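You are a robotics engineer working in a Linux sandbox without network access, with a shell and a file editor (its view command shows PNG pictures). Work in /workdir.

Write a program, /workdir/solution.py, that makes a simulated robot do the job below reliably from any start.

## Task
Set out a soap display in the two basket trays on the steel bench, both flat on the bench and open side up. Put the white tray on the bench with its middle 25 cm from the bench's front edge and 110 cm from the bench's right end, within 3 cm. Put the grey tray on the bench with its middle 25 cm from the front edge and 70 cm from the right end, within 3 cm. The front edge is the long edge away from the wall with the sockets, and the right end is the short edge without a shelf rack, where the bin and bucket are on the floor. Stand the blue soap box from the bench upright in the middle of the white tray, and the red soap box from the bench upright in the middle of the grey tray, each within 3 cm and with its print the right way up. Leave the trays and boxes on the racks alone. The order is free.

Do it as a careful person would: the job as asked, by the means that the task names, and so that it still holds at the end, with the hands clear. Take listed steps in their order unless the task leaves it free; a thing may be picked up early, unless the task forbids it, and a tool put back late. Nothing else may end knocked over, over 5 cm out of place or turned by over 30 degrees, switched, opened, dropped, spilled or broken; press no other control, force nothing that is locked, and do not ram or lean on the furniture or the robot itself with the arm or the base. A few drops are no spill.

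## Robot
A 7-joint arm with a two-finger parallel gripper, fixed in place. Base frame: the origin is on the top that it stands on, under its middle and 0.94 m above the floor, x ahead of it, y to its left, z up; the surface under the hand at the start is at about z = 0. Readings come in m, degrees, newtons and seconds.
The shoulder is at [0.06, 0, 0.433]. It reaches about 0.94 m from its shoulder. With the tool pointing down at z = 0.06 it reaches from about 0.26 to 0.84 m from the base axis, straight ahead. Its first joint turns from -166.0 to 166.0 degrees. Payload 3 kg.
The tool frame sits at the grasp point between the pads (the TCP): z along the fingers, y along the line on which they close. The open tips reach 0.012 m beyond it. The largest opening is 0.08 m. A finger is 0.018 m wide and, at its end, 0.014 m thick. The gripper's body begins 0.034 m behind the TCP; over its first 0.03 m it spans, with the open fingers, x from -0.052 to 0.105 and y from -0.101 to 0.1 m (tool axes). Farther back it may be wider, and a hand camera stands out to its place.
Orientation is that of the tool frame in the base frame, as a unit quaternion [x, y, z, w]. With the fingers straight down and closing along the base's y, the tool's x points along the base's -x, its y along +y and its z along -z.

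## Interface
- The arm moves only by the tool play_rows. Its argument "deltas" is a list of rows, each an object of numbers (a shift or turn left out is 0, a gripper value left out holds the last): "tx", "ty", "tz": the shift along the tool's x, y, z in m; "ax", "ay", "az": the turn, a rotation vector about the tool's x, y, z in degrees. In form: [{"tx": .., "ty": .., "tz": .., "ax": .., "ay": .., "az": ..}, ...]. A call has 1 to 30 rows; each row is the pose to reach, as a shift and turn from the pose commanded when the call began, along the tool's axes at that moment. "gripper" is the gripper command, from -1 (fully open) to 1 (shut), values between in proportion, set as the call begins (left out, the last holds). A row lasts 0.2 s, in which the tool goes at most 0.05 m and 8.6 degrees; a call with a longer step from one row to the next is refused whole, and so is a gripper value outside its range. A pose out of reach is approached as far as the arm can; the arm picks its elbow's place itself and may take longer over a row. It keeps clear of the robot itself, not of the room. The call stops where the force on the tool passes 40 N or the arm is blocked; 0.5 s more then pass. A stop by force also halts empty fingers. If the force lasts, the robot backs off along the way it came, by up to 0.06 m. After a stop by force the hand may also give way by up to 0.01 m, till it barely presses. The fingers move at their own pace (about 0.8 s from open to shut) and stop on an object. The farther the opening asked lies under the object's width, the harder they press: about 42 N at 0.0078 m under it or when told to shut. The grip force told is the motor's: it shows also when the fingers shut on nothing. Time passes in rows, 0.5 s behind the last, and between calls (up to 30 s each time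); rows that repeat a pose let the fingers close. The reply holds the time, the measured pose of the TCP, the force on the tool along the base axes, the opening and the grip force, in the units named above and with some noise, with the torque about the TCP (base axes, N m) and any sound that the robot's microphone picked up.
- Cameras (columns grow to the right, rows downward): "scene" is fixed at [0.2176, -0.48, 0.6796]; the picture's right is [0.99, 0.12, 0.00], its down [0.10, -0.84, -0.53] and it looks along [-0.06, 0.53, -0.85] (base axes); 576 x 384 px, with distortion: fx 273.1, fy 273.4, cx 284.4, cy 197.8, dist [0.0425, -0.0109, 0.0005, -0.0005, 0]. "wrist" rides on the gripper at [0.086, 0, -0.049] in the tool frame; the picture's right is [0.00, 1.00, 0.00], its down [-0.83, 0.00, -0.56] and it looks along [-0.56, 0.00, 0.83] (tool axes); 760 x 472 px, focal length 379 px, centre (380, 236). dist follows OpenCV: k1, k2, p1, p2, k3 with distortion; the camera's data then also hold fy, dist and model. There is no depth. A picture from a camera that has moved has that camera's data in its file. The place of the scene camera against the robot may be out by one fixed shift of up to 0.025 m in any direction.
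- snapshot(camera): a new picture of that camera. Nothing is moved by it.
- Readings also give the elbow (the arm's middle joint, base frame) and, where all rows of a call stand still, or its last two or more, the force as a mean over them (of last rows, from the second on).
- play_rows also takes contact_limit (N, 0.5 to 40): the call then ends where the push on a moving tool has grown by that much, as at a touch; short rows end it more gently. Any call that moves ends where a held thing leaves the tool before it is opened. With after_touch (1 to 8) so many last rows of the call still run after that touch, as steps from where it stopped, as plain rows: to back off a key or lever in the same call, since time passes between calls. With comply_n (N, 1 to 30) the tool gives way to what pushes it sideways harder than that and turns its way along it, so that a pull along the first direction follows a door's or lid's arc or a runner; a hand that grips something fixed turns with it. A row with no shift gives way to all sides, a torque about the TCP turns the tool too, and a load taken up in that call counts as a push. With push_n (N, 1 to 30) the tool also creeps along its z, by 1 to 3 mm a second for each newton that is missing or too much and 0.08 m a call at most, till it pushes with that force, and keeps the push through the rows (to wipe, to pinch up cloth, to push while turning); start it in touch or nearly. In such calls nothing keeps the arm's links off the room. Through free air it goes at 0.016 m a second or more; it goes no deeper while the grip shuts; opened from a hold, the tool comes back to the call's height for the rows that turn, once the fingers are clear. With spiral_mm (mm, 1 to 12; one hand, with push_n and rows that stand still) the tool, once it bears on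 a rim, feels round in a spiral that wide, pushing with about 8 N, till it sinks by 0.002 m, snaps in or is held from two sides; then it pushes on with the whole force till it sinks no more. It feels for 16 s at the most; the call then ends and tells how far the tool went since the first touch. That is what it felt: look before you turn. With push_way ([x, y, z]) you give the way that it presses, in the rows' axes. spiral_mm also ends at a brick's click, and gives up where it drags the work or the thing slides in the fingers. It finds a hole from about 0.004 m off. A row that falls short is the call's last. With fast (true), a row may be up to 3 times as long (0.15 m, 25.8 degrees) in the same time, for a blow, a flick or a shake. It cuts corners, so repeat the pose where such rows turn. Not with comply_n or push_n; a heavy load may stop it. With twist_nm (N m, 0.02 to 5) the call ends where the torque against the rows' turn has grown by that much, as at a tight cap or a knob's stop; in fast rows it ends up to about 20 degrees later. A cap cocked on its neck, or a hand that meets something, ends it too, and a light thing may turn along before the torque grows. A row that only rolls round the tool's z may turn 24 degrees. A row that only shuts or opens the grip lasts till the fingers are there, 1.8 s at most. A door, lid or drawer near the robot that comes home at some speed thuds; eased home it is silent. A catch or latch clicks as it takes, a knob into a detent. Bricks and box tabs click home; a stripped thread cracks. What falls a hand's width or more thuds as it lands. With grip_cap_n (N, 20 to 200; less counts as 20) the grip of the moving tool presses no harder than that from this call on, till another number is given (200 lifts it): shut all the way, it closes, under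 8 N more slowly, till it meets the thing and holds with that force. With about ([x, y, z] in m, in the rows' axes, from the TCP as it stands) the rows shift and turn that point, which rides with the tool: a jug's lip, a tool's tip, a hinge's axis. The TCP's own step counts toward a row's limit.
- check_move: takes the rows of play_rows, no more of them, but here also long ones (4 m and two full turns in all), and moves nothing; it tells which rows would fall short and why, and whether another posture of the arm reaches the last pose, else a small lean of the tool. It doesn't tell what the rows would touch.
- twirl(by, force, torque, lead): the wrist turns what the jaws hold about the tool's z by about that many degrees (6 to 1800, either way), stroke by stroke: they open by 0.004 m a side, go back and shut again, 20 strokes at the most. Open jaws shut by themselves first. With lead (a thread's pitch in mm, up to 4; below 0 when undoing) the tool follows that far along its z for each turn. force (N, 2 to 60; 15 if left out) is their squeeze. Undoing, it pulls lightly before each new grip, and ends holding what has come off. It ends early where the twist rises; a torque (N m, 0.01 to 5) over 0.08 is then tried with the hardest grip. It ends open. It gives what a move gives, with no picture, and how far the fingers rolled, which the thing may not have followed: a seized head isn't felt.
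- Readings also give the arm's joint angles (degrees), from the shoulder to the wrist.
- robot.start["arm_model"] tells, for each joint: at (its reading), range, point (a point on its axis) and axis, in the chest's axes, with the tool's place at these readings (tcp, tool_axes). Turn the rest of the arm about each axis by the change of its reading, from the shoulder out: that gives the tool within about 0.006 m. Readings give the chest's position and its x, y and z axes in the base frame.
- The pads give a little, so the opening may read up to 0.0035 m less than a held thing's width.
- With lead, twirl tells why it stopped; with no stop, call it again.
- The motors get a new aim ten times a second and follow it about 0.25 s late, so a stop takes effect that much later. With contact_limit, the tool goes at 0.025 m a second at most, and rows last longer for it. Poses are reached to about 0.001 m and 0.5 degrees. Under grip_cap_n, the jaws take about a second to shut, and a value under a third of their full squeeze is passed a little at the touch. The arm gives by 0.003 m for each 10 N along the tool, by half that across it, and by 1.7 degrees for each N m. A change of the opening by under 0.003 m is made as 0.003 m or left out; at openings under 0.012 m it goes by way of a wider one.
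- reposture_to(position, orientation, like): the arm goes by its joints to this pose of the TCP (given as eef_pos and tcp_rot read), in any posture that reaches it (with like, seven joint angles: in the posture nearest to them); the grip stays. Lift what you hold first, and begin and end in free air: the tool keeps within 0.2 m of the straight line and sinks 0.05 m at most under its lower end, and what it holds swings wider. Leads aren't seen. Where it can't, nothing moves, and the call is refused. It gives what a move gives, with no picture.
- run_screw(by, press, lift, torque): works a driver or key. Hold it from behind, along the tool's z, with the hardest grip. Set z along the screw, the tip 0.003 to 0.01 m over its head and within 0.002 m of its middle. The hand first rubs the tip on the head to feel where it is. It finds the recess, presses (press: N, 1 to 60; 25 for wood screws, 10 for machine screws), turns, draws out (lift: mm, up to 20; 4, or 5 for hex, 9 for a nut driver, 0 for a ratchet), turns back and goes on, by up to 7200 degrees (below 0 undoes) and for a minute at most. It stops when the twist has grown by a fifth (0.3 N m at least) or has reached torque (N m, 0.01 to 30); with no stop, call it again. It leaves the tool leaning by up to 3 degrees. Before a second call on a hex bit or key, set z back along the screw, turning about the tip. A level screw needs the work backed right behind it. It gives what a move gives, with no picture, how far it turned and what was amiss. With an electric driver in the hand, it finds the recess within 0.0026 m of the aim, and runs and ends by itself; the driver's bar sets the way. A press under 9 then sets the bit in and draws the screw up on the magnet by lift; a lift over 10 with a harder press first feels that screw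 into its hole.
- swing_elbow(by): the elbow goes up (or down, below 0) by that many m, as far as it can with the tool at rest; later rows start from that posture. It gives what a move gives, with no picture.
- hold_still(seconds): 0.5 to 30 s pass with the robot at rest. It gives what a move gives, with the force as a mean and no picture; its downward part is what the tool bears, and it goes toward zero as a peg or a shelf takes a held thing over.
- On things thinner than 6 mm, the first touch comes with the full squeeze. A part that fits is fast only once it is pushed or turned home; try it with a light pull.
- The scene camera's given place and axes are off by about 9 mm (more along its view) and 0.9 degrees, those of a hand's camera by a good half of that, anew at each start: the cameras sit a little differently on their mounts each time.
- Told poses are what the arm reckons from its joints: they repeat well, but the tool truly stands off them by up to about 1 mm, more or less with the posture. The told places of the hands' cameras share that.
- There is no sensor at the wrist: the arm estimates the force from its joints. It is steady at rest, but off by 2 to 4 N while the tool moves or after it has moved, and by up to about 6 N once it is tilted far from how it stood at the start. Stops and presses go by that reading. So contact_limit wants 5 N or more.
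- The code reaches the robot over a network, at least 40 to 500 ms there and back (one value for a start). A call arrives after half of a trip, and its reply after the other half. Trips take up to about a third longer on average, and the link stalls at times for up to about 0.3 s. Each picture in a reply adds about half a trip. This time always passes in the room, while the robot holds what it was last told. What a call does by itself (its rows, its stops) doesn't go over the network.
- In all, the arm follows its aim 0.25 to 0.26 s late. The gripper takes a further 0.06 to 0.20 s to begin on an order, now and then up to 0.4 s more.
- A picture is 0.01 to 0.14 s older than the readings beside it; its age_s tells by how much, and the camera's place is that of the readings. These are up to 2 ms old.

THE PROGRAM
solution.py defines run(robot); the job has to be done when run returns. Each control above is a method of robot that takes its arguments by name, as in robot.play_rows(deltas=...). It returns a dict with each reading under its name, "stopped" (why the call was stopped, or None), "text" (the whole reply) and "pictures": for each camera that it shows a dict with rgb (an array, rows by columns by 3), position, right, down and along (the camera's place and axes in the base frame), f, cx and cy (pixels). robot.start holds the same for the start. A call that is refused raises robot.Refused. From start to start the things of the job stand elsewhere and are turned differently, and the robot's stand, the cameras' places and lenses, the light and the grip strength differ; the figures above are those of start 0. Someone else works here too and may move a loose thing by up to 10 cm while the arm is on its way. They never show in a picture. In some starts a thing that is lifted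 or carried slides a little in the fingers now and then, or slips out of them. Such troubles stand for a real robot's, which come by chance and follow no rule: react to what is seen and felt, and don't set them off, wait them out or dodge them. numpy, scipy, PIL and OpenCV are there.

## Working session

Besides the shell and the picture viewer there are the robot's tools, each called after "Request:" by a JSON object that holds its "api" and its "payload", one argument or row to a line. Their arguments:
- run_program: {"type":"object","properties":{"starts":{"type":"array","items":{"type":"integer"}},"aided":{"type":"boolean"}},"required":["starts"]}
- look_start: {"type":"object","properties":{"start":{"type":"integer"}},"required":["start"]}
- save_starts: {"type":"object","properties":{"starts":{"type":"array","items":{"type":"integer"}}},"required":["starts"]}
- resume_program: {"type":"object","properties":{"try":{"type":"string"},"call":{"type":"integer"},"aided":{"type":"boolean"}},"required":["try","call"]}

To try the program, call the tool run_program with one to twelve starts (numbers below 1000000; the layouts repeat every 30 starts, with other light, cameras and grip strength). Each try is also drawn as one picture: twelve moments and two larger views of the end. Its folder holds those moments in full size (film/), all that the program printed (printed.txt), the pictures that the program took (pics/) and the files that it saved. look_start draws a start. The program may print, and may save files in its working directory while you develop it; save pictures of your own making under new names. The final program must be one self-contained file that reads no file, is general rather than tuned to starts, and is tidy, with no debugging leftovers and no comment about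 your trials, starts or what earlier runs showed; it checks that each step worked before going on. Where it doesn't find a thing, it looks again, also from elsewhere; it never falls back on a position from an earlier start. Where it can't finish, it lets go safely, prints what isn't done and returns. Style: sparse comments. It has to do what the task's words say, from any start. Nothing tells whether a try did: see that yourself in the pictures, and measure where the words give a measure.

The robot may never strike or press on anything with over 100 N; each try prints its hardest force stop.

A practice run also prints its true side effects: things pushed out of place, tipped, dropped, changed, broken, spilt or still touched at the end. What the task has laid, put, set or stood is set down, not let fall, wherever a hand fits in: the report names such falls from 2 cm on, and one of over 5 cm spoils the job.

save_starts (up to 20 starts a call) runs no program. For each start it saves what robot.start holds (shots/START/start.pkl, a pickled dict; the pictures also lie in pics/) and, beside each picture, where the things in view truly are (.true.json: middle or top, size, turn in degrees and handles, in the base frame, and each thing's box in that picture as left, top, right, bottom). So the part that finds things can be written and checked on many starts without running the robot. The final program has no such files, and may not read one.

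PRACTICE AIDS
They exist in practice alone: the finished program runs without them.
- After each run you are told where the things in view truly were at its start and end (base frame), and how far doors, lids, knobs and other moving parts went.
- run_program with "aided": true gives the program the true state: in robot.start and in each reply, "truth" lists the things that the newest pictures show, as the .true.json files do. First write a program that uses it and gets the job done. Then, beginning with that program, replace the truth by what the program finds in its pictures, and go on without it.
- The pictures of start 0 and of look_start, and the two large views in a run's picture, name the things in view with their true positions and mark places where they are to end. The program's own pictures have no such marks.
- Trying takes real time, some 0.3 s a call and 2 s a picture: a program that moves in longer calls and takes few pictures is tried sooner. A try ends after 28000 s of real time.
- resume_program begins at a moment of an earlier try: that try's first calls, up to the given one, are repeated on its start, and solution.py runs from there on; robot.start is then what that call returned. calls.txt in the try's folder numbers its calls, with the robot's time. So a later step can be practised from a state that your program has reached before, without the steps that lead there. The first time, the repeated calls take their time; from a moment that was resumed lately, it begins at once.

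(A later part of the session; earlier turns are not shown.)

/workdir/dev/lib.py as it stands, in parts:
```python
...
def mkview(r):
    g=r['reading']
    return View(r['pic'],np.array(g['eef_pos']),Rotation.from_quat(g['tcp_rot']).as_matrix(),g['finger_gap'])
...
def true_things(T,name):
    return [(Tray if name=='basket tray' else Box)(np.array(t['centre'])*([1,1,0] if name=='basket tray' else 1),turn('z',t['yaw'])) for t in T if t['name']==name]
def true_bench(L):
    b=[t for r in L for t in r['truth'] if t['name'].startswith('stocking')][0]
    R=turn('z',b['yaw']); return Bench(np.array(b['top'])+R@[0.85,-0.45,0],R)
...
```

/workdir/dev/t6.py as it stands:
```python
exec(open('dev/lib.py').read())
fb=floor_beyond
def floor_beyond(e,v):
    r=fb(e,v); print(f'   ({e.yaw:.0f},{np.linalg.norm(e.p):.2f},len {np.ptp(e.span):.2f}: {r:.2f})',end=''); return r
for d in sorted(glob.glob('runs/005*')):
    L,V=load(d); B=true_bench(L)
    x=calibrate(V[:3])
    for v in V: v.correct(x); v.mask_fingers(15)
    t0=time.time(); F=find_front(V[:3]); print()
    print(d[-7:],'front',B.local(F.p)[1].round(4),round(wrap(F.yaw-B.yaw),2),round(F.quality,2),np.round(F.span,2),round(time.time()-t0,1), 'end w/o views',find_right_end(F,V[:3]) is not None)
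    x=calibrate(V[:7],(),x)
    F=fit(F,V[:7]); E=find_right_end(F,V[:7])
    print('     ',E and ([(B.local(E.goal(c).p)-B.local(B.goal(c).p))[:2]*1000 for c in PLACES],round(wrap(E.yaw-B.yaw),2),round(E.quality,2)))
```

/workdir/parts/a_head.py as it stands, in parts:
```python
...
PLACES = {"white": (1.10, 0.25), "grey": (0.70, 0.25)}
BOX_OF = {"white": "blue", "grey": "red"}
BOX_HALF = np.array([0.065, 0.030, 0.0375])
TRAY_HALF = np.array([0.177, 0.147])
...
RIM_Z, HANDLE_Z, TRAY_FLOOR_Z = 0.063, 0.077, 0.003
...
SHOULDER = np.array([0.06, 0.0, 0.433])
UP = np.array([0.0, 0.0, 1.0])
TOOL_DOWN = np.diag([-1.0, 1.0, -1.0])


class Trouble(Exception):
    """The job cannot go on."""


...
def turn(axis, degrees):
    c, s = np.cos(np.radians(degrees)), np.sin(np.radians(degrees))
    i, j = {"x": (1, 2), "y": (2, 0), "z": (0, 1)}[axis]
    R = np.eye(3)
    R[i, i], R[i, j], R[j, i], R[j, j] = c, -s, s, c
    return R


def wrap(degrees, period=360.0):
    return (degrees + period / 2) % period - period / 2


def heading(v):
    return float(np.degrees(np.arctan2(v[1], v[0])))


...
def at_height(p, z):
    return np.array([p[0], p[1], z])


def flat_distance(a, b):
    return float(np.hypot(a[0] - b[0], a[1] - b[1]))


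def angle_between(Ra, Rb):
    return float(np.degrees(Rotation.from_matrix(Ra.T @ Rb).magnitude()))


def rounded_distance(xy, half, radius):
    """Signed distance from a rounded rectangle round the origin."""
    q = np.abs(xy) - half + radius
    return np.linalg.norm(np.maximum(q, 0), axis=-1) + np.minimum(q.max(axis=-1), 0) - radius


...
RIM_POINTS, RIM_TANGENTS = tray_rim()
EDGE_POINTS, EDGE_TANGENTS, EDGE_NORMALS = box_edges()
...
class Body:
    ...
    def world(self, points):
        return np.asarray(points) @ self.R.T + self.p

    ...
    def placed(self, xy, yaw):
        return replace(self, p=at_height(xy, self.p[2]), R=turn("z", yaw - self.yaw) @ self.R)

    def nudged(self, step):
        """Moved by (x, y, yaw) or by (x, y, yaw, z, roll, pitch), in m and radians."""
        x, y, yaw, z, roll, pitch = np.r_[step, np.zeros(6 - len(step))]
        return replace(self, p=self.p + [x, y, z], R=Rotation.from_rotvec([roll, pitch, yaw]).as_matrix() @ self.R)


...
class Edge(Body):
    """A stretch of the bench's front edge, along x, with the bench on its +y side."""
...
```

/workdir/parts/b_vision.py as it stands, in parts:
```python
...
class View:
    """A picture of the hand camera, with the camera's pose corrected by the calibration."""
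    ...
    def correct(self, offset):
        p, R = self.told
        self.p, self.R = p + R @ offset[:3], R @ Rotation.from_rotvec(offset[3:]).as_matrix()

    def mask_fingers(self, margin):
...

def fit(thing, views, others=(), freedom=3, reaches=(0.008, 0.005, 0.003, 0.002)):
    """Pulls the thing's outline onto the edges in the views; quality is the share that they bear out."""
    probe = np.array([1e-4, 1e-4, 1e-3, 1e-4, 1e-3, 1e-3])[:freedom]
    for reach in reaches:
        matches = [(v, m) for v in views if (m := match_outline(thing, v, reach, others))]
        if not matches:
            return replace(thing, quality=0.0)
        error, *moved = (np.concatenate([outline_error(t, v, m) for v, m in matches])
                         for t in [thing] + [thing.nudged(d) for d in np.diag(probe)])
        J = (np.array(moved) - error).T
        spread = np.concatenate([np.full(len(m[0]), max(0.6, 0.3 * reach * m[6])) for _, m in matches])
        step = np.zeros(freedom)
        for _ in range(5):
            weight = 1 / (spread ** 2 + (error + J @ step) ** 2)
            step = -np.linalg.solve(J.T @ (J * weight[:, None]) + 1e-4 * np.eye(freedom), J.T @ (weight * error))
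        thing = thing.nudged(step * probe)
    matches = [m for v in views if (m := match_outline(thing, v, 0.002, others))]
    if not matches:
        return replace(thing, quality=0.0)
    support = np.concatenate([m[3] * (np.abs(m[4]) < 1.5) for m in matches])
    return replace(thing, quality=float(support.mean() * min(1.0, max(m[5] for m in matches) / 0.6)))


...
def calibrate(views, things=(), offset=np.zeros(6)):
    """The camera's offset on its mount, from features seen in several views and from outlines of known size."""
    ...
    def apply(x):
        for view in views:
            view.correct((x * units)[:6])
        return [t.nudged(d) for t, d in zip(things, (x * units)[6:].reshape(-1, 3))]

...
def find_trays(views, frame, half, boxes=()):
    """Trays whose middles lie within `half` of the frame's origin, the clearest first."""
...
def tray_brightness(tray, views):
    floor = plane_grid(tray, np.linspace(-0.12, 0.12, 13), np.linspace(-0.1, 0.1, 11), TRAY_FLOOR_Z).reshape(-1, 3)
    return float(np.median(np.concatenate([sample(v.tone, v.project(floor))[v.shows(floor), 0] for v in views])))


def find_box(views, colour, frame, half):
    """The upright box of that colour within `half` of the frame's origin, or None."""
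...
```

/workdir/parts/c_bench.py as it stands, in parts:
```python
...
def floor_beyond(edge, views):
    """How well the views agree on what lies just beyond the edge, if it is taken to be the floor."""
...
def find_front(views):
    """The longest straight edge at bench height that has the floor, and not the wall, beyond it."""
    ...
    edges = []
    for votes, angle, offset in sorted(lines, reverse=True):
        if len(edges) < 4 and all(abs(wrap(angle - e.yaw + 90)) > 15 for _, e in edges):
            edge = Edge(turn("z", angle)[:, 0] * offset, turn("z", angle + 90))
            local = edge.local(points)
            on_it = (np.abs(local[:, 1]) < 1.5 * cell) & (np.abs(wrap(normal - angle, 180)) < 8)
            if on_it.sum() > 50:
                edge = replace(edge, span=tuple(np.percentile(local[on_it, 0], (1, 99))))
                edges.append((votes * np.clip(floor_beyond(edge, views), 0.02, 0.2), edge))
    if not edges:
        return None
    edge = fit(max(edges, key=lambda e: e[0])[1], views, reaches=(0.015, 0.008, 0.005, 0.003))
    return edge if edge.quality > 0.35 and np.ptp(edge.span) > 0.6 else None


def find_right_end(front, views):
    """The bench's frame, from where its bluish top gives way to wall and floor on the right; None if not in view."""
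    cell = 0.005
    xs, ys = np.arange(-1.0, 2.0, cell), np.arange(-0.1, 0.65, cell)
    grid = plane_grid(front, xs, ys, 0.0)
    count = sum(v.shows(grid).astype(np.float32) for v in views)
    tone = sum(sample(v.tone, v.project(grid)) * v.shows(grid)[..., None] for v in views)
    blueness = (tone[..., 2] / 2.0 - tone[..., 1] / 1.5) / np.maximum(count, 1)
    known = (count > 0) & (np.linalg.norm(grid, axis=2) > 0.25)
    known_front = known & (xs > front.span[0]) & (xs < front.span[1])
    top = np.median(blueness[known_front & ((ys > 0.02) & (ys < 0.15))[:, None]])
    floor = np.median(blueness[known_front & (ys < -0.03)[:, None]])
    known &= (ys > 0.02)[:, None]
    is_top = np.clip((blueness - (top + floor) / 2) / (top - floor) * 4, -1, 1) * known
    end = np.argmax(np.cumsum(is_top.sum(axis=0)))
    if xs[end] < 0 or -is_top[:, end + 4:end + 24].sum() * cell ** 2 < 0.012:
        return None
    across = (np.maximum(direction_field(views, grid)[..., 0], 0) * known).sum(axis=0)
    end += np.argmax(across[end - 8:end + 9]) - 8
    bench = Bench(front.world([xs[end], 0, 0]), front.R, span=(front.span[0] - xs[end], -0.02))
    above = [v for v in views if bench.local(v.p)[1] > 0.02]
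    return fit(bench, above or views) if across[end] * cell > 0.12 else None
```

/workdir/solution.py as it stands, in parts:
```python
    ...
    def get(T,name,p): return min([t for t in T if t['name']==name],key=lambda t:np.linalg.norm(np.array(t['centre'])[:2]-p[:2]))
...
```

View /workdir/view/a.png

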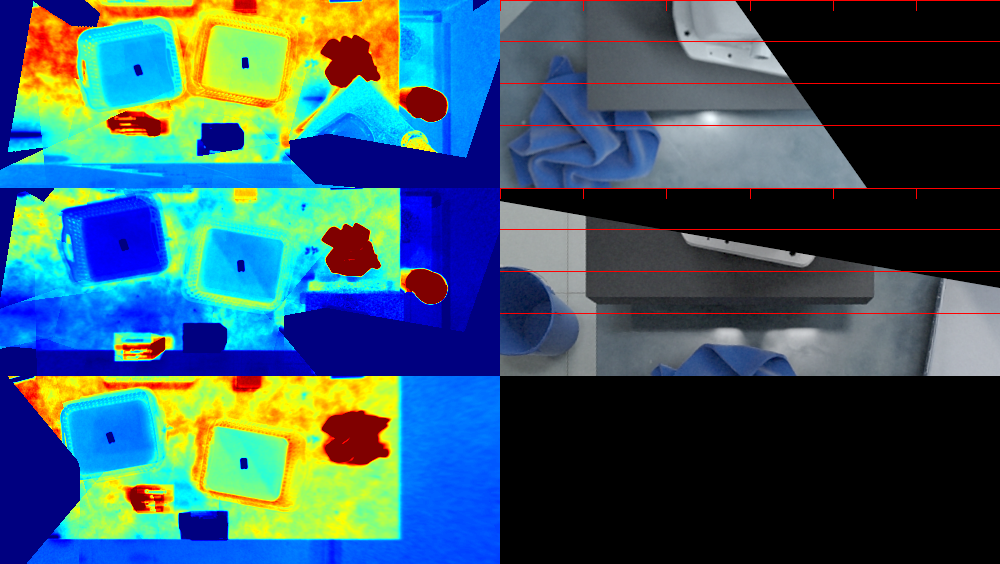

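```bash
cd /workdir; python3 - <<'E'
p='parts/c_bench.py'; s=open(p).read()
s=s.replace("np.clip(floor_beyond(edge, views), 0.02, 0.2)","np.clip(floor_beyond(edge, views), 0.03, 0.5)")
s=s.replace('''    top = np.median(blueness[known_front & ((ys > 0.02) & (ys < 0.15))[:, None]])
    floor = np.median(blueness[known_front & (ys < -0.03)[:, None]])
    known &= (ys > 0.02)[:, None]
    is_top = np.clip((blueness - (top + floor) / 2) / (top - floor) * 4, -1, 1) * known
''','''    inner, outer = known_front & (ys > 0.02)[:, None], known_front & (ys < -0.03)[:, None]
    if not inner.any() or not outer.any():
        return None
    top, floor = np.percentile(blueness[inner], 65), np.median(blueness[outer])
    known &= (ys > 0.02)[:, None]
    share = (blueness - floor) / max(top - floor, 0.03)
    is_top = np.clip((share - 0.55) * 5, -1, 1) * (known & (blueness < top + 0.25))
''')
open(p,'w').write(s)

p='parts/a_head.py'; s=open(p).read()
s=s.replace('''        """Moved by (x, y, yaw) or by (x, y, yaw, z, roll, pitch), in m and radians."""
        x, y, yaw, z, roll, pitch = np.r_[step, np.zeros(6 - len(step))]
        return replace(self, p=self.p + [x, y, z], R=Rotation.from_rotvec([roll, pitch, yaw]).as_matrix() @ self.R)
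''','''        """Moved by a shift and a rotation vector (radians), both along the base's axes."""
        return replace(self, p=self.p + step[:3], R=Rotation.from_rotvec(step[3:]).as_matrix() @ self.R)
''')
s=s.replace('''TOOL_DOWN = np.diag([-1.0, 1.0, -1.0])
''','''TOOL_DOWN = np.diag([-1.0, 1.0, -1.0])
STAND_MIDDLE, STAND_HALF, STAND_TOP = np.array([-0.025, 0.0]), np.array([0.175, 0.132]), 0.1

ANY_WAY = np.eye(6)
ON_THE_FLAT = ANY_WAY[[0, 1, 5]]
''')
open(p,'w').write(s)
p='parts/b_vision.py'; s=open(p).read()
s=s.replace("others=(), freedom=3, reaches","others=(), freedom=ON_THE_FLAT, reaches")
s=s.replace("probe = np.array([1e-4, 1e-4, 1e-3, 1e-4, 1e-3, 1e-3])[:freedom]","probes = freedom * np.repeat([1e-4, 1e-3], 3)")
s=s.replace("for d in np.diag(probe)])","for d in probes])")
s=s.replace("step = np.zeros(freedom)","step = np.zeros(len(probes))").replace("1e-4 * np.eye(freedom)","1e-4 * np.eye(len(step))")
s=s.replace("thing.nudged(step * probe)","thing.nudged(step @ probes)")
s=s.replace("return [t.nudged(d) for t, d in zip(things","return [t.nudged(d @ ON_THE_FLAT) for t, d in zip(things")
open(p,'w').write(s)
E
cat > parts/d_arm.py <<'E'
# ---------------------------------------------------------------- the arm

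def tool_axes(facing, tilt=0.0):
    """Fingers down, the camera looking toward `facing`; tilt swings the fingertips that way."""
    return turn("z", facing) @ turn("y", -tilt) @ TOOL_DOWN


def azimuth(p):
    return heading(p - SHOULDER)


def in_reach(p, R):
    flange = p - 0.207 * R[:, 2] - SHOULDER
    along = flange @ R[:, 2]
    stretch = np.hypot(along, np.linalg.norm(flange - along * R[:, 2]) - 0.088)
    roll = wrap(heading(R[:, 1]) - 90 - azimuth(p))
    return 0.24 < stretch < 0.708 and flat_distance(flange, (0, 0)) > 0.2 and abs(roll) < 108


def blend(Ra, Rb, t):
    return Ra @ Rotation.from_rotvec(Rotation.from_matrix(Ra.T @ Rb).as_rotvec() * t).as_matrix()


def straight(start, end, step):
    (pa, Ra), (pb, Rb) = start, end
    n = int(max(np.linalg.norm(pb - pa) / step, angle_between(Ra, Rb) / min(7.5, 250 * step))) + 1
    return [(pa + (pb - pa) * t, blend(Ra, Rb, t)) for t in np.arange(1, n + 1) / n]


def swing(start, end, step):
    """Round the shoulder instead of across it, with the wrist rolling the way that stays within its range."""
    def polar(p, R):
        facing = heading(R[:, 1]) - 90
        numbers = [azimuth(p), flat_distance(p, SHOULDER), p[2], wrap(facing - azimuth(p))]
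        return np.array(numbers), turn("z", -facing) @ R

    def pose(t):
        angle, radius, z, roll = a + (b - a) * t
        return (at_height(SHOULDER + radius * turn("z", angle)[:, 0], z),
                turn("z", angle + roll) @ blend(lean_a, lean_b, t))

    (a, lean_a), (b, lean_b) = polar(*start), polar(*end)
    coarse = [pose(t) for t in np.linspace(0, 1, 9)]
    n = int(8 * max(max(np.linalg.norm(q - p) / step, angle_between(R, S) / 7.5)
                    for (p, R), (q, S) in zip(coarse, coarse[1:]))) + 1
    return [pose(t) for t in np.arange(1, n + 1) / n]


class Arm:
    def __init__(self, robot):
        self.robot = robot
        self.reading = robot.start
        self.camera_offset = None

    @property
    def pose(self):
        return np.array(self.reading["eef_pos"]), Rotation.from_quat(self.reading["tcp_rot"]).as_matrix()

    @property
    def gap(self):
        return self.reading["finger_gap"]

    def follow(self, poses, **options):
        """Runs through the poses and settles on the last. False if the call was stopped."""
        poses = poses + poses[-1:]
        while poses:
            p0, R0 = self.pose
            poses = straight(self.pose, poses[0], 0.048) + poses[1:]
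            rows = [np.r_[R0.T @ (p - p0), Rotation.from_matrix(R0.T @ R).as_rotvec(degrees=True)] for p, R in poses[:30]]
            deltas = [dict(zip(("tx", "ty", "tz", "ax", "ay", "az"), map(float, row))) for row in rows]
            self.reading = self.robot.play_rows(deltas=deltas, **options)
            if self.reading["stopped"]:
                return False
            if len(poses) > 30 and np.linalg.norm(self.pose[0] - poses[29][0]) > 0.03:
                return False
            poses = poses[30:]
        return True

    def line(self, p, R=None, step=0.04, **options):
        return self.follow(straight(self.pose, (p, self.pose[1] if R is None else R), step), **options)

    def rise(self, z):
        p = self.pose[0]
        return p[2] >= z or self.line(at_height(p, z))

    def travel(self, p, R, **options):
        """Up, over and down to a pose. True once there."""
        for _ in range(2):
            start = self.pose
            raised = at_height(start[0], max(start[0][2], 0.17)), start[1]
            over = at_height(p, max(p[2], 0.17)), R
            path = straight(start, raised, 0.04) + swing(raised, over, 0.044) + straight(over, (p, R), 0.025)
            if not self.follow(path, **options):
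                return False
            if np.linalg.norm(self.pose[0] - p) < 0.008 and angle_between(self.pose[1], R) < 3:
                return True
        return False

    def grip(self, opening):
        self.reading = self.robot.play_rows(deltas=[{}] * 5, gripper=gripper_value(opening))

    def look(self):
        self.reading = self.robot.play_rows(deltas=[{}])
        view = View(self.robot.snapshot(camera="wrist")["pictures"]["wrist"], *self.pose, self.gap)
        if self.camera_offset is not None:
            view.correct(self.camera_offset)
            view.mask_fingers(8)
        return view

    def look_from(self, angle, radius, z, roll, tilt):
        p = at_height(SHOULDER + radius * turn("z", angle)[:, 0], z)
        self.travel(p, tool_axes(angle + roll, tilt), gripper=-1)
        return self.look()


def gripper_value(opening):
    return float(np.clip(1 - opening / 0.04, -1, 1))


E
cat > parts/e_plan.py <<'E'
# ---------------------------------------------------------------- planning

@dataclass
class Scene:
    bench: Bench
    trays: dict
    boxes: dict

    def holds(self, colour, box):
        return self.trays[colour].distance(box.p) < -0.02

    def loose_boxes(self, colour):
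        return [box for box in self.boxes.values() if not self.holds(colour, box)]

    def with_tray(self, colour, tray):
        """The scene after that tray has been slid, with whatever stands in it."""
        old = self.trays[colour]
        boxes = {c: replace(b, p=tray.world(old.local(b.p)), R=tray.R @ old.R.T @ b.R) if self.holds(colour, b) else b
                 for c, b in self.boxes.items()}
        return Scene(self.bench, {**self.trays, colour: tray}, boxes)


@dataclass
class Step:
    """Take the box or the tray of a colour with the hand at `grip`, and bring the hand to `release`."""
    kind: str
    colour: str
    grip: tuple
    release: tuple
    opening: float
    cost: float
    target: Body = None


def stand_distance(points):
    return rounded_distance(points[..., :2] - STAND_MIDDLE, STAND_HALF, 0.0)


def hand_points(opening):
    """Outer points of the fingers, and of the hand's body with the camera, in the tool frame."""
    fingers = [(x, side * (opening / 2 + share * thickness), z) for side in (-1, 1) for x in (-0.009, 0.009)
               for z, thickness in ((0.012, 0.014), (0.0, 0.016), (-0.012, 0.02), (-0.024, 0.025)) for share in (0, 1)]
    body = [(x, y, -0.034) for x in (-0.028, 0.028) for y in np.linspace(-0.1, 0.1, 13)]
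    camera = [(x, y, -0.035) for x in (-0.052, 0.07, 0.088, 0.105) for y in (-0.022, 0, 0.022)]
    return np.array(fingers), np.array(body + camera)


def wall_gap(tray, points):
    """How far the points keep from a tray's slanted wall."""
    local = tray.local(points)
    top = np.where(np.abs(local[..., 1]) < 0.075, HANDLE_Z, RIM_Z)
    inset = np.clip(RIM_Z - local[..., 2], 0, None) * 0.33
    distance = tray.distance(points)
    return np.maximum(np.maximum(distance, -distance - inset - 0.004), local[..., 2] - top)


def clearance(points, trays, boxes):
    gaps = [points[..., 2], np.maximum(stand_distance(points), points[..., 2] - STAND_TOP)]
    return float(np.min(gaps + [wall_gap(t, points) for t in trays] + [b.distance(points) for b in boxes]))


def hand_clearance(pose, opening, trays, boxes):
    p, R = pose
    return clearance(np.vstack(hand_points(opening)) @ R.T + p, trays, boxes)


def grip_depth(tilt):
    """How far under a box's top the pads can go before the palm meets it."""
    return 0.034 * np.cos(np.radians(tilt)) - 0.03 * abs(np.sin(np.radians(tilt))) - 0.006


def plan_load(scene, colour):
    """The easiest way to carry a box to the middle of its tray, lined up with the tray if possible."""
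    box, tray = scene.boxes[BOX_OF[colour]], scene.trays[colour]
    trays, others = scene.trays.values(), [b for b in scene.boxes.values() if b is not box]
    aligned = box.yaw + wrap(tray.yaw - box.yaw, 180)
    outward = box.yaw + wrap(azimuth(tray.p) - box.yaw, 180)
    for (yaw, extra), tilt, flip in itertools.product(((aligned, 0), (outward, 3)), (0, 6, 12, 18, 24), (0, 180)):
        target = replace(box.placed(tray.p, yaw), p=at_height(tray.p, TRAY_FLOOR_Z + BOX_HALF[2]))
        grip, release = ((at_height(b.p, b.top - grip_depth(tilt)), tool_axes(b.yaw + flip, tilt)) for b in (box, target))
        if not (in_reach(*grip) and in_reach(*release)) or clearance(target.world(EDGE_POINTS) + 0.01 * UP, (), others) < 0.008:
            continue
        for opening, tight in ((0.08, 0), (0.07, 1.5)):
            if min(hand_clearance(pose, opening, trays, others) for pose in (grip, release)) > 0.004:
                return Step("load", colour, grip, release, opening, tilt / 8 + extra + tight, target)
    return None


def between(a, b, t):
    return a.placed(a.p + (b.p - a.p) * t, a.yaw + wrap(b.yaw - a.yaw) * t)


def tray_gaps(scene, colour, tray):
    """How much room a tray has toward each thing that it must not run into."""
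    rim = tray.world(RIM_POINTS[::2])
    gaps = [t.distance(rim).min() for c, t in scene.trays.items() if c != colour]
    gaps += [tray.distance(b.world(EDGE_POINTS[::4])).min() for b in scene.loose_boxes(colour)]
    return np.array(gaps + [stand_distance(rim).min()])


def rim_grips():
    """Where to pinch a tray, in its own frame: pose and cost. The long sides are best."""
    for side, flip in itertools.product((0, 180), (0, 180)):
        around = turn("z", side)
        for x in (0.0, -0.05, 0.05, -0.09, 0.09, -0.115, 0.115):
            yield around @ [x, TRAY_HALF[1] - 0.006, RIM_Z - 0.009], around @ tool_axes(flip), 3 * abs(x)
        for lean in (0, 18):
            yield (around @ [TRAY_HALF[0], 0, HANDLE_Z - 0.011],
                   around @ turn("y", lean) @ tool_axes(90 + flip), 1.0 + lean / 50)


def plan_slide(scene, colour, target):
    """A straight slide of a tray to the target, held by its rim; None if something is in the way."""
    tray = scene.trays[colour]
    target = tray.placed(target.p, tray.yaw + wrap(target.yaw - tray.yaw, 180))
    n = 2 + int(max(flat_distance(tray.p, target.p) / 0.03, abs(wrap(target.yaw - tray.yaw)) / 6))
    path = [between(tray, target, t) for t in np.linspace(0, 1, n)]
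    needed = np.minimum(0.012, tray_gaps(scene, colour, tray) - 0.002)
    if any((tray_gaps(scene, colour, t) < needed).any() for t in path[:0:-1]):
        return None
    others, loose = [t for c, t in scene.trays.items() if c != colour], scene.loose_boxes(colour)

    def effort(grip):
        return grip[2] + 0.5 * scene.bench.local(tray.world(grip[0]))[1]

    for grip in sorted(rim_grips(), key=effort):
        poses = [(t.world(grip[0]), t.R @ grip[1]) for t in path]
        if (in_reach(*poses[0]) and in_reach(*poses[-1])
                and hand_clearance(poses[0], 0.04, others, scene.boxes.values()) > 0.007
                and all(hand_clearance(pose, 0.04, others, loose) > 0.007 for pose in poses[1:])):
            cost = 1 + 3 * flat_distance(tray.p, target.p) + grip[2]
            return Step("slide", colour, poses[0], poses[-1], 0.04, cost, target)
    return None


def spare_places(scene, colour):
    """Where a tray may be put for a while: within the area that the trays cover now or at the end."""
    bench, tray = scene.bench, scene.trays[colour]
    goals = [bench.goal(c) for c in PLACES]
    covered = np.vstack([bench.local(t.world(RIM_POINTS)) for t in goals + list(scene.trays.values())])
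    low, high = covered.min(axis=0) - [0.04, 0.005, 1], covered.max(axis=0) + [0.04, 0.02, 1]
    shifts = (0.0, -0.03, 0.03, -0.06, 0.06, -0.09, 0.09, -0.13, 0.13, -0.18, 0.18)
    places = [bench.goal(colour)] + [tray.placed(tray.p + bench.R @ [dx, dy, 0], yaw)
                                     for dx, dy in itertools.product(shifts, shifts) for yaw in (bench.yaw, tray.yaw)]
    for place in sorted(places, key=lambda t: flat_distance(t.p, tray.p)):
        rim = bench.local(place.world(RIM_POINTS[::4]))
        if (rim > low).all() and (rim < high).all() and (tray_gaps(scene, colour, place) > 0.012).all():
            yield place


def with_preparation(scene, plan, good_enough):
    """The first step of the cheapest way to get `plan(scene)` done, after up to two slides that make room."""
    def after_slide(scene, colour, limit):
        best = None
        for place in spare_places(scene, colour):
            if 1 + 3 * flat_distance(place.p, scene.trays[colour].p) >= limit:
                break
            then = plan(scene.with_tray(colour, place))
            if then and then.cost + 1 < limit and (slide := plan_slide(scene, colour, place)):
                if slide.cost + then.cost < limit:
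                    limit = slide.cost + then.cost
                    best = replace(slide, cost=limit)
        return best

    best = plan(scene)
    if best and best.cost <= good_enough:
        return best
    for colour in PLACES:
        best = after_slide(scene, colour, best.cost if best else np.inf) or best
    if best:
        return best
    for first, second in itertools.permutations(PLACES):
        for place in list(spare_places(scene, first))[::-6]:
            if (slide := plan_slide(scene, first, place)) and after_slide(scene.with_tray(first, place), second, np.inf):
                return slide
    return None


def plan_finish(scene, colours):
    """The first of the slides that bring these trays to their places, in the order that is easiest."""
    options = []
    for order in itertools.permutations(colours):
        state, steps = scene, []
        for colour in order:
            if step := plan_slide(state, colour, scene.bench.goal(colour)):
                steps.append(step)
                state = state.with_tray(colour, step.target)
        if steps and len(steps) == len(order):
            options.append(replace(steps[0], cost=sum(s.cost for s in steps)))
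    return min(options, key=lambda s: s.cost, default=None)


E
cat > parts/f_job.py <<'E'
# ---------------------------------------------------------------- the job

class Job:
    def __init__(self, robot):
        self.arm = Arm(robot)
        self.bench = None
        self.scene = None
        self.set_down = set()

    def view_of(self, target, side, back, z, roll=0.0):
        """A picture from over the bench, `back` metres short of the target and `side` degrees off its bearing."""
        radius = np.clip(flat_distance(target, SHOULDER) - back, 0.34, 0.6)
        angle = azimuth(target) + side
        toward = target - at_height(SHOULDER + radius * turn("z", angle)[:, 0], 0)
        ahead = toward @ turn("z", angle + roll)[:, 0] + 0.09
        return self.arm.look_from(angle, radius, z, roll, np.clip(heading([z + 0.07, ahead]) - 26, -28, 25))

    def recalibrate(self, views, things=()):
        known = self.arm.camera_offset
        self.arm.camera_offset = calibrate(views, things, np.zeros(6) if known is None else known)
        for view in views:
            view.mask_fingers(10)

    def survey_front(self):
        sweeps = (((40, 0.36, 0.58, 0, -14), (20, 0.42, 0.50, 55, -18), (0, 0.45, 0.60, 0, -10),
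                   (-20, 0.42, 0.50, -55, -18), (-40, 0.36, 0.58, 0, -14)),
                  ((-45, 0.45, 0.55, -25, -5), (-10, 0.55, 0.50, 40, -10), (10, 0.55, 0.50, -40, -10),
                   (45, 0.45, 0.55, 25, -5)))
        views = []
        for sweep in sweeps:
            order = 1 if azimuth(self.arm.pose[0]) * sweep[0][0] > 0 else -1
            views += [self.arm.look_from(*pose) for pose in sweep[::order]]
            self.recalibrate(views)
            if front := find_front(views):
                return front, views
        raise Trouble("the bench's front edge was not found")

    def survey_end(self, front, views):
        """Looks for the right end close by and far off; first where the front edge suggests that it is."""
        right = front.yaw
        near = ((right + 108, 0.40, 0.55, -70, -12), (right + 98, 0.36, 0.50, -15, -25), (right + 115, 0.42, 0.60, -95, -5))
        far = ((right + 15, 0.62, 0.55, 0, 15), (right + 4, 0.60, 0.48, 15, 20), (right + 22, 0.58, 0.62, -20, 10))
        groups = [[(wrap(angle), *rest) for angle, *rest in group if abs(wrap(angle)) < 125] for group in (near, far)]
        ahead = front.span[1] - front.local(SHOULDER)[0] > 0.5
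        for group in groups[::-1] if ahead else groups:
            for count, pose in enumerate(group, 1):
                views.append(self.arm.look_from(*pose))
                if count >= 2 and (bench := find_right_end(front, views)):
                    return bench
        raise Trouble("the bench's right end was not found")

    def survey(self):
        self.arm.rise(0.35)
        front, views = self.survey_front()
        self.bench = self.survey_end(front, views)
        middle = self.work_area()
        for roll in (75, -75):
            views.append(self.view_of(middle.p, 0, 0.05, 0.52, roll))
        views += self.overviews(0)
        self.recalibrate(views)
        self.bench = fit(self.bench, views)
        self.look_round(views[-4:])
        self.recalibrate(views, [self.bench, *self.scene.trays.values(), *self.scene.boxes.values()])
        front = fit(Edge(self.bench.p, self.bench.R, span=self.bench.span), views)
        self.bench = find_right_end(front, views) or fit(self.bench, views)
        self.look_round(views[-4:])

    def work_area(self):
        return Body(np.mean([self.bench.goal(c).p for c in PLACES], axis=0) + self.bench.R @ [0, 0.05, 0], self.bench.R)

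    def overviews(self, variant):
        """One picture over each tray's place; each variant looks from elsewhere, so that glare falls elsewhere."""
        side, back, z, roll = ((0, 0.14, 0.52, 0), (14, 0.05, 0.56, -35), (-14, 0.22, 0.46, 35))[variant]
        places = [self.bench.goal(c).p + self.bench.R @ [0, 0.03, 0] for c in PLACES]
        places.sort(key=lambda p: flat_distance(p, self.arm.pose[0]))
        return [self.view_of(p, side, back, z, roll) for p in places]

    def look_round(self, views=None):
        """Finds both trays and both boxes afresh, looking again from elsewhere if one is missing."""
        area = self.work_area()
        views = views or self.overviews(0)
        for variant in (1, 2, None):
            boxes = {c: find_box(views, c, area, (0.55, 0.32)) for c in BOX_OF.values()}
            boxes = {c: b for c, b in boxes.items() if b and b.quality > 0.55}
            trays = find_trays(views, area, (0.45, 0.25), boxes.values())[:2]
            if len(trays) == 2 and len(boxes) == 2:
                trays.sort(key=lambda t: -tray_brightness(t, views))
                self.scene = Scene(self.bench, dict(zip(("white", "grey"), trays)), boxes)
                return
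            if variant:
                views = views[-2:] + self.overviews(variant)
        self.scene = None
        missing = [f"the {c} box" for c in BOX_OF.values() if c not in boxes] + ["a tray"] * (len(trays) < 2)
        raise Trouble("could not find " + " and ".join(missing))

    def box_done(self, colour, slack=0.014):
        box = self.scene.boxes[BOX_OF[colour]]
        return colour in self.set_down and flat_distance(box.p, self.scene.trays[colour].p) < slack

    def tray_done(self, scene, colour, slack=0.012):
        tray, goal = scene.trays[colour], self.bench.goal(colour)
        return flat_distance(tray.p, goal.p) < slack and abs(wrap(tray.yaw - goal.yaw, 180)) < 400 * slack

    def next_step(self):
        waiting = [c for c in PLACES if not self.box_done(c)]
        waiting.sort(key=lambda c: flat_distance(self.scene.trays[c].p, SHOULDER))
        for colour in waiting:
            if step := with_preparation(self.scene, lambda s: plan_load(s, colour), 1.0):
                return step
        return with_preparation(self.scene, lambda s: plan_finish(s, [c for c in PLACES if not self.tray_done(s, c)]), np.inf)

    def close_in(self, step):
        """Hovers over the grip and re-aims until the thing is seen right there. None if it has gone elsewhere."""
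        things, name = (self.scene.trays, step.colour) if step.kind == "slide" else (self.scene.boxes, BOX_OF[step.colour])
        for _ in range(4):
            p, R = step.grip
            if not self.arm.travel(at_height(p, max(things[name].p[2] + 0.068, 0.106)), R, gripper=gripper_value(step.opening)):
                return None
            seen = fit(things[name], [self.arm.look()], self.scene.boxes.values() if step.kind == "slide" else ())
            shift = np.linalg.norm(seen.world(things[name].local(p)) - p)
            if seen.quality < 0.55 or shift > 0.015:
                return None
            turned = abs(wrap(seen.yaw - things[name].yaw))
            things[name] = seen
            step = plan_slide(self.scene, name, step.target) if step.kind == "slide" else plan_load(self.scene, step.colour)
            if step is None or (shift < 0.004 and turned < 3 and np.linalg.norm(step.grip[0] - p) < 0.005
                                and angle_between(step.grip[1], R) < 4):
                return step
        return None

    def take(self, step, top):
        """Feels its way down past `top` to the grip and shuts the fingers. False if they met something."""
        p, R = step.grip
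        stages = [self.arm.pose] + [(at_height(p, z), R) for z in (top + 0.018, top + 0.008, p[2])]
        path = [pose for a, b, pace in zip(stages, stages[1:], (0.005, 0.002, 0.005)) for pose in straight(a, b, pace)]
        self.arm.follow(path, contact_limit=8)
        if self.arm.pose[0][2] > p[2] + 0.006:
            return False
        self.arm.grip(0.0)
        return True

    def let_go(self, opening):
        self.arm.grip(opening)
        p = self.arm.pose[0]
        self.arm.line(at_height(p, max(p[2] + 0.03, 0.125)), step=0.015)

    def has_box(self):
        return abs(self.arm.gap - 2 * BOX_HALF[1]) < 0.006

    def load(self, step):
        box = self.scene.boxes[BOX_OF[step.colour]]
        self.set_down.discard(step.colour)
        if self.take(step, box.top) and self.has_box() and self.carry(step, box) and self.lower(step):
            self.set_down.add(step.colour)
        self.let_go(step.opening)

    def carry(self, step, box):
        """Lifts the box, keeping it well over the bench, and brings it over its place."""
        p, R = self.arm.pose
        others = [b for b in self.scene.boxes.values() if b is not box]
        edges = box.world(EDGE_POINTS) + 0.012 * UP
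        inward = 0.0
        while (self.bench.local(box.p)[1] + inward < 0.1
               and clearance(edges + self.bench.R[:, 1] * (inward + 0.005), self.scene.trays.values(), others) > 0.01):
            inward += 0.005
        lifted = p + 0.012 * UP
        inside = lifted + self.bench.R[:, 1] * inward
        hang = p[2] - (2 * box.p[2] - box.top)
        z = hang + (0.025 if self.scene.holds(step.colour, box) and not any(self.scene.holds(step.colour, b) for b in others)
                    else HANDLE_Z + 0.02)
        stops = [(p, R), (lifted, R), (inside, R), (at_height(inside, z), R), (at_height(step.release[0], z), step.release[1])]
        path = [pose for a, b in zip(stops, stops[1:]) for pose in straight(a, b, 0.02)]
        return self.arm.follow(path) and self.has_box() and flat_distance(self.arm.pose[0], step.release[0]) < 0.015

    def lower(self, step):
        p, R = step.release
        self.arm.look()
        if not (self.arm.line(p + 0.025 * UP, R, 0.015) and self.has_box()):
            return False
        self.arm.line(p - 0.012 * UP, R, 0.003, contact_limit=6)
        return self.has_box()

    def slide(self, step):
        tray = self.scene.trays[step.colour]
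        if self.take(step, step.grip[0][2] + 0.011) and 0.001 < self.arm.gap < 0.016:
            p, R = self.arm.pose
            held = tray.local(at_height(step.grip[0], p[2])), tray.R.T @ R
            n = 2 + int(max(flat_distance(tray.p, step.target.p) / 0.008, abs(wrap(step.target.yaw - tray.yaw)) / 1.5))
            path = [between(tray, step.target, t) for t in np.arange(1, n + 1) / n]
            self.arm.follow([(t.world(held[0]), t.R @ held[1]) for t in path], contact_limit=20)
        self.let_go(step.opening)

    def work(self):
        self.survey()
        for _ in range(24):
            if all(self.box_done(c) and self.tray_done(self.scene, c) for c in PLACES):
                return
            step = self.next_step()
            if step is None:
                raise Trouble("no safe move is left")
            if step := self.close_in(step):
                {"load": self.load, "slide": self.slide}[step.kind](step)
            self.look_round()

    def report(self):
        if self.scene is None:
            return ["the display could not be checked"]
        return ([f"the {c} tray is not in its place" for c in PLACES if not self.tray_done(self.scene, c, 0.026)]
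                + [f"the {BOX_OF[c]} box has not been stood in the middle of the {c} tray"
                   for c in PLACES if not self.box_done(c, 0.026)])


def run(robot):
    job = Job(robot)
    try:
        job.work()
    except (Trouble, robot.Refused) as reason:
        print("Stopped:", reason)
    left = job.report()
    print("Not done: " + "; ".join(left) if left else "Done: both trays are in place, each with its box upright in the middle.")
E
cat > parts/z_debug.py <<'E'


# ---- development logging
import pickle, time, traceback
_run = run


class Spy:
    def __init__(self, robot):
        self.robot, self.start, self.Refused = robot, robot.start, robot.Refused
        self.log, self.out, self.last, self.seen = [], open("out.txt", "w"), robot.start, {}
        self.calls = 0

    def pr(self, *a):
        print(*a, file=self.out, flush=True)

    def changes(self, r):
        ch = []
        for t in r.get("truth") or []:
            if t["name"] in ("soap box", "basket tray"):
                k = (t["name"][:4], tuple(t["centre"]), t["yaw"], t["tilt"])
                if k not in self.seen:
                    ch.append(k)
                    self.seen[k] = 1
        return ch or ""

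    def play_rows(self, **k):
        r = self.last = self.robot.play_rows(**k)
        self.calls += 1
        ch = self.changes(r)
        if len(k["deltas"]) > 1 or ch:
            self.pr(f"  #{self.calls}", r["clock"], len(k["deltas"]), {a: b for a, b in k.items() if a != "deltas"} or "",
                    r["eef_pos"], r["ft_force"], r["finger_gap"], r.get("heard") or "", (r["stopped"] or "")[:70], ch)
        return r

    def snapshot(self, **k):
        r = self.robot.snapshot(**k)
        self.calls += 1
        tag = "/".join(f.name for f in traceback.extract_stack()[-6:-1] if f.name not in ("wrapped", "look", "run", "work"))
        self.log.append(dict(tag=tag, pic=r["pictures"][k["camera"]], truth=r.get("truth"), call=self.calls,
                             offset=self.job.arm.camera_offset,
                             reading={a: b for a, b in self.last.items() if a not in ("truth", "pictures", "text")}))
        self.pr(f"  #{self.calls} pic {len(self.log) - 1}", self.changes(r))
        return r


def run(robot):
    spy = Spy(robot)

    def brief(o):
        if isinstance(o, Step):
            return f"{o.kind}:{o.colour} cost {o.cost:.1f} grip {np.round(o.grip[0], 3)} tilt {np.degrees(np.arccos(min(1, -o.grip[1][2, 2]))):.0f} to {np.round(o.target.p, 3)}"
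        if isinstance(o, Body):
            return f"{np.round(o.p, 3)} {o.yaw:.1f} up{np.round(o.R[:, 2], 1) if o.R[2, 2] < 0.99 else ''} q{o.quality:.2f}"
        return str(o)[:100] if isinstance(o, (bool, np.bool_, type(None), str)) else ""

    def trace(name):
        f = getattr(Job, name)

        def wrapped(self, *a, **k):
            spy.job = self
            t = time.process_time()
            r = f(self, *a, **k)
            spy.pr(name, brief(r), f"cpu {time.process_time() - t:.1f}")
            if name == "look_round":
                spy.pr("   scene", "; ".join(f"{c} {brief(b)}" for c, b in {**self.scene.trays, **self.scene.boxes}.items()))
            if name == "survey":
                spy.pr("   bench", brief(self.bench), [np.round(self.bench.goal(c).p, 4) for c in PLACES], np.round(self.arm.camera_offset, 4))
            return r
        setattr(Job, name, wrapped)

    for name in ("work", "survey", "look_round", "next_step", "close_in", "take", "carry", "lower"):
        trace(name)
    try:
        _run(spy)
    finally:
        for r in spy.log:
            r["pic"] = {**r["pic"], "rgb": cv2.imencode(".png", r["pic"]["rgb"])[1]}
        pickle.dump(spy.log, open("log.pkl", "wb"))
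E
cat > dev/build.sh <<'E'
#!/bin/bash
cd /workdir
if [ "$1" = final ]; then cat parts/[a-y]_*.py > solution.py; else cat parts/*.py > solution.py; fi
python3 -c "import ast;ast.parse(open('solution.py').read())"; wc -l solution.py
E
chmod +x dev/build.sh; dev/build.sh
sed -i "s/^    g=r\['reading'\]/    g=r['reading']\n    if r['pic']['rgb'].ndim<3: r['pic']['rgb']=cv2.imdecode(r['pic']['rgb'],cv2.IMREAD_COLOR)/" dev/lib.py
python3 dev/t6.py | grep -v len
cat > dev/t8.py <<'E'
exec(open('dev/lib.py').read())
import json
def truth_scene(s):
    T=[t for c in('scene','wrist') for t in json.load(open(f'shots/{s}/pics/000_{c}.true.json'))['things']]
    if s in(13,17): T.append(dict(name='stocking',top={13:[0.677,0.273,0],17:[0.634,0.247,0]}[s],yaw={13:0,17:-135}[s]))
    B=true_bench([dict(truth=T)])
    u=lambda n:sorted({tuple(t.p):t for t in true_things(T,n)}.values(),key=lambda t:B.local(t.p)[0])
    return Scene(B,dict(zip(PLACES,u('basket tray'))),dict(zip(('blue','red'),u('soap box'))))
def simulate(sc):
    J=Job(type('R',(),{'start':{}})); J.scene=sc; J.bench=sc.bench; out=[]
    for _ in range(10):
        if all(J.box_done(c) and J.tray_done(J.scene,c) for c in PLACES): return True,out
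        st=J.next_step()
        if st is None: return False,out
        if st.kind=='slide':
            d=sc.bench.R.T@(st.target.p-J.scene.trays[st.colour].p); g=sc.bench.R.T@(st.grip[0]-J.scene.trays[st.colour].p)
            out.append(f'S{st.colour[0]}({d[0]*100:.0f},{d[1]*100:.0f})@({g[0]*100:.0f},{g[1]*100:.0f})'); J.scene=J.scene.with_tray(st.colour,st.target)
        else:
            out.append(f'{st.kind[0].upper()}{st.colour[0]}{np.degrees(np.arccos(min(1,-st.grip[1][2,2]))):.0f}'+('n' if st.opening<0.08 else '')); J.scene.boxes[BOX_OF[st.colour]]=st.target
            if st.kind=='load': J.set_down.add(st.colour)
    return False,out
if __name__=='__main__':
  for s in range(30):
    t0=time.time(); ok,out=simulate(truth_scene(s)); print(s,ok,' '.join(out),round(time.time()-t0,1))
E
python3 dev/t8.py
```

```text
1129 solution.py
_start0 front -0.0026 0.08 0.63 [0.16 1.2 ] 0.3 end w/o views False
      ([array([-3.151, -2.765]), array([-3.151, -2.84 ])], -0.01, 0.95)
_start1 front -0.0021 -0.64 0.86 [-1.21 -0.26] 0.3 end w/o views True
      ([array([-3.297, -1.07 ]), array([-3.298, -1.29 ])], -0.03, 0.56)
start10 front -0.002 0.09 0.7 [0.26 1.19] 0.3 end w/o views False
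      ([array([ 2.332, -4.204]), array([ 2.331, -3.792])], 0.06, 0.9)
start11 front -0.0049 -0.27 0.67 [0.22 1.2 ] 0.3 end w/o views False
      ([array([-2.714, -1.792]), array([-2.714, -1.654])], 0.02, 0.96)
start24 front 0.0009 0.51 0.76 [-1.29 -0.23] 0.3 end w/o views False
      ([array([-4.142, -0.257]), array([-4.142, -0.304])], -0.01, 0.65)
_start7 front 0.0018 -0.12 0.78 [-1.2  -0.22] 0.3 end w/o views False
      ([array([-1.647,  1.481]), array([-1.647,  1.22 ])], -0.04, 0.51)
0 True Lw0 Sg(-9,0)@(-7,-13) Lg0 Sw(6,-15)@(2,-14) Sg(2,-5)@(-5,-14) 0.2
1 True Lg0 Sw(6,0)@(7,-13) Lw12 Sw(-5,-10)@(9,-14) Sg(-6,-14)@(-2,-14) 0.3
2 True Lw0 Lg6 Sw(1,-18)@(2,-14) Sg(-4,-11)@(-2,-14) 0.0
3 True Lw0 Sg(-6,0)@(-2,-14) Lg0 Sw(2,-16)@(2,-14) Sg(-1,-15)@(0,-14) 0.1
4 True Lw0 Sg(-6,0)@(-2,-14) Lg0 Sw(3,-15)@(2,-14) Sg(-2,-7)@(0,-14) 0.1
5 True Lw0 Sg(-6,0)@(-7,-13) Lg0 Sw(0,-9)@(2,-14) Sg(-2,-7)@(0,-14) 0.2
6 True Lg0 Sw(6,3)@(7,-13) Lw0 Sw(-7,-12)@(9,-14) Sg(-5,-5)@(-2,-14) 0.1
7 True Lg0 Sw(6,-13)@(7,-13) Lw0 Sw(-6,-4)@(5,-14) Sg(-6,-8)@(-2,-14) 0.2
8 True Lw0 Sg(-9,0)@(-7,-13) Lg0 Sw(3,-7)@(2,-14) Sg(2,-5)@(0,-14) 0.1
9 True Lw0 Sg(-9,0)@(-11,-12) Lg0 Sw(5,-17)@(2,-14) Sg(1,-4)@(-5,-14) 0.2
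10 True Lw0 Sg(-6,-6)@(-7,-13) Lg0 Sw(8,-6)@(2,-14) Sg(2,-3)@(-5,-14) 0.2
11 True Lw0 Sg(-6,-6)@(-7,-13) Lg0 Sw(9,-17)@(2,-14) Sg(2,-7)@(0,-14) 0.2
12 True Lg0 Sw(9,-3)@(7,-13) Lw0 Sw(-8,-6)@(9,-14) Sg(-7,-10)@(-2,-14) 0.2
13 True Lw0 Sg(-9,3)@(-7,-13) Lg6 Sw(0,-14)@(2,-14) Sg(2,-12)@(0,-14) 0.2
14 True Lw0 Sg(-6,0)@(-7,-13) Lg6 Sw(8,-10)@(2,-14) Sg(1,-15)@(-5,-14) 0.3
15 True Lw0 Sg(-9,0)@(-7,-13) Lg0 Sw(6,-15)@(2,-14) Sg(3,-11)@(-5,-14) 0.2
16 True Lw0 Sg(-3,0)@(-2,-14) Lg0 Sw(0,-16)@(2,-14) Sg(-5,-1)@(0,-14) 0.1
17 True Lg0 Sw(6,0)@(7,-13) Lw6 Sw(-7,-16)@(9,-14) Sg(-6,-15)@(-2,-14) 0.1
18 True Lw0 Sg(-6,-3)@(-7,-13) Lg0 Sg(3,-8)@(-5,-14) Sw(9,-9)@(2,-14) 0.1
19 True Lw0 Sg(-3,-3)@(-2,-14) Lg0 Sw(1,-10)@(2,-14) Sg(-5,-12)@(0,-14) 0.1
20 False Lw0 Lg0 0.4
21 True Lw0 Sg(-6,0)@(-7,-13) Lg0 Sw(2,-15)@(2,-14) Sg(-2,-4)@(0,-14) 0.2
22 True Lw0 Sg(-6,0)@(-2,-14) Lg0 Sg(4,-12)@(0,-14) Sw(6,-11)@(2,-14) 0.1
23 True Lw0 Sg(-6,-6)@(-7,-13) Lg0 Sg(3,-9)@(0,-14) Sw(5,-14)@(2,-14) 0.2
24 True Lg0 Sw(3,0)@(2,-14) Lw12 Sw(-9,-12)@(9,-14) Sg(-8,-15)@(-2,-14) 0.2
25 True Lw0 Sg(-6,-6)@(-7,-13) Lg0 Sw(9,-4)@(2,-14) Sg(3,-8)@(0,-14) 0.2
26 True Lw0 Sg(-9,0)@(-7,-13) Lg0 Sw(7,-14)@(2,-14) Sg(3,-11)@(-5,-14) 0.2
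27 True Lw0 Sg(-9,0)@(-7,-13) Lg0 Sg(4,-8)@(0,-14) Sw(8,-14)@(2,-14) 0.2
28 True Lw0 Sg(-6,0)@(-2,-14) Lg0 Sw(-2,-7)@(2,-14) Sg(-2,-6)@(0,-14) 0.1
29 True Lw0 Lg6 Sw(0,-17)@(2,-14) Sg(-5,-10)@(-2,-14) 0.0
```

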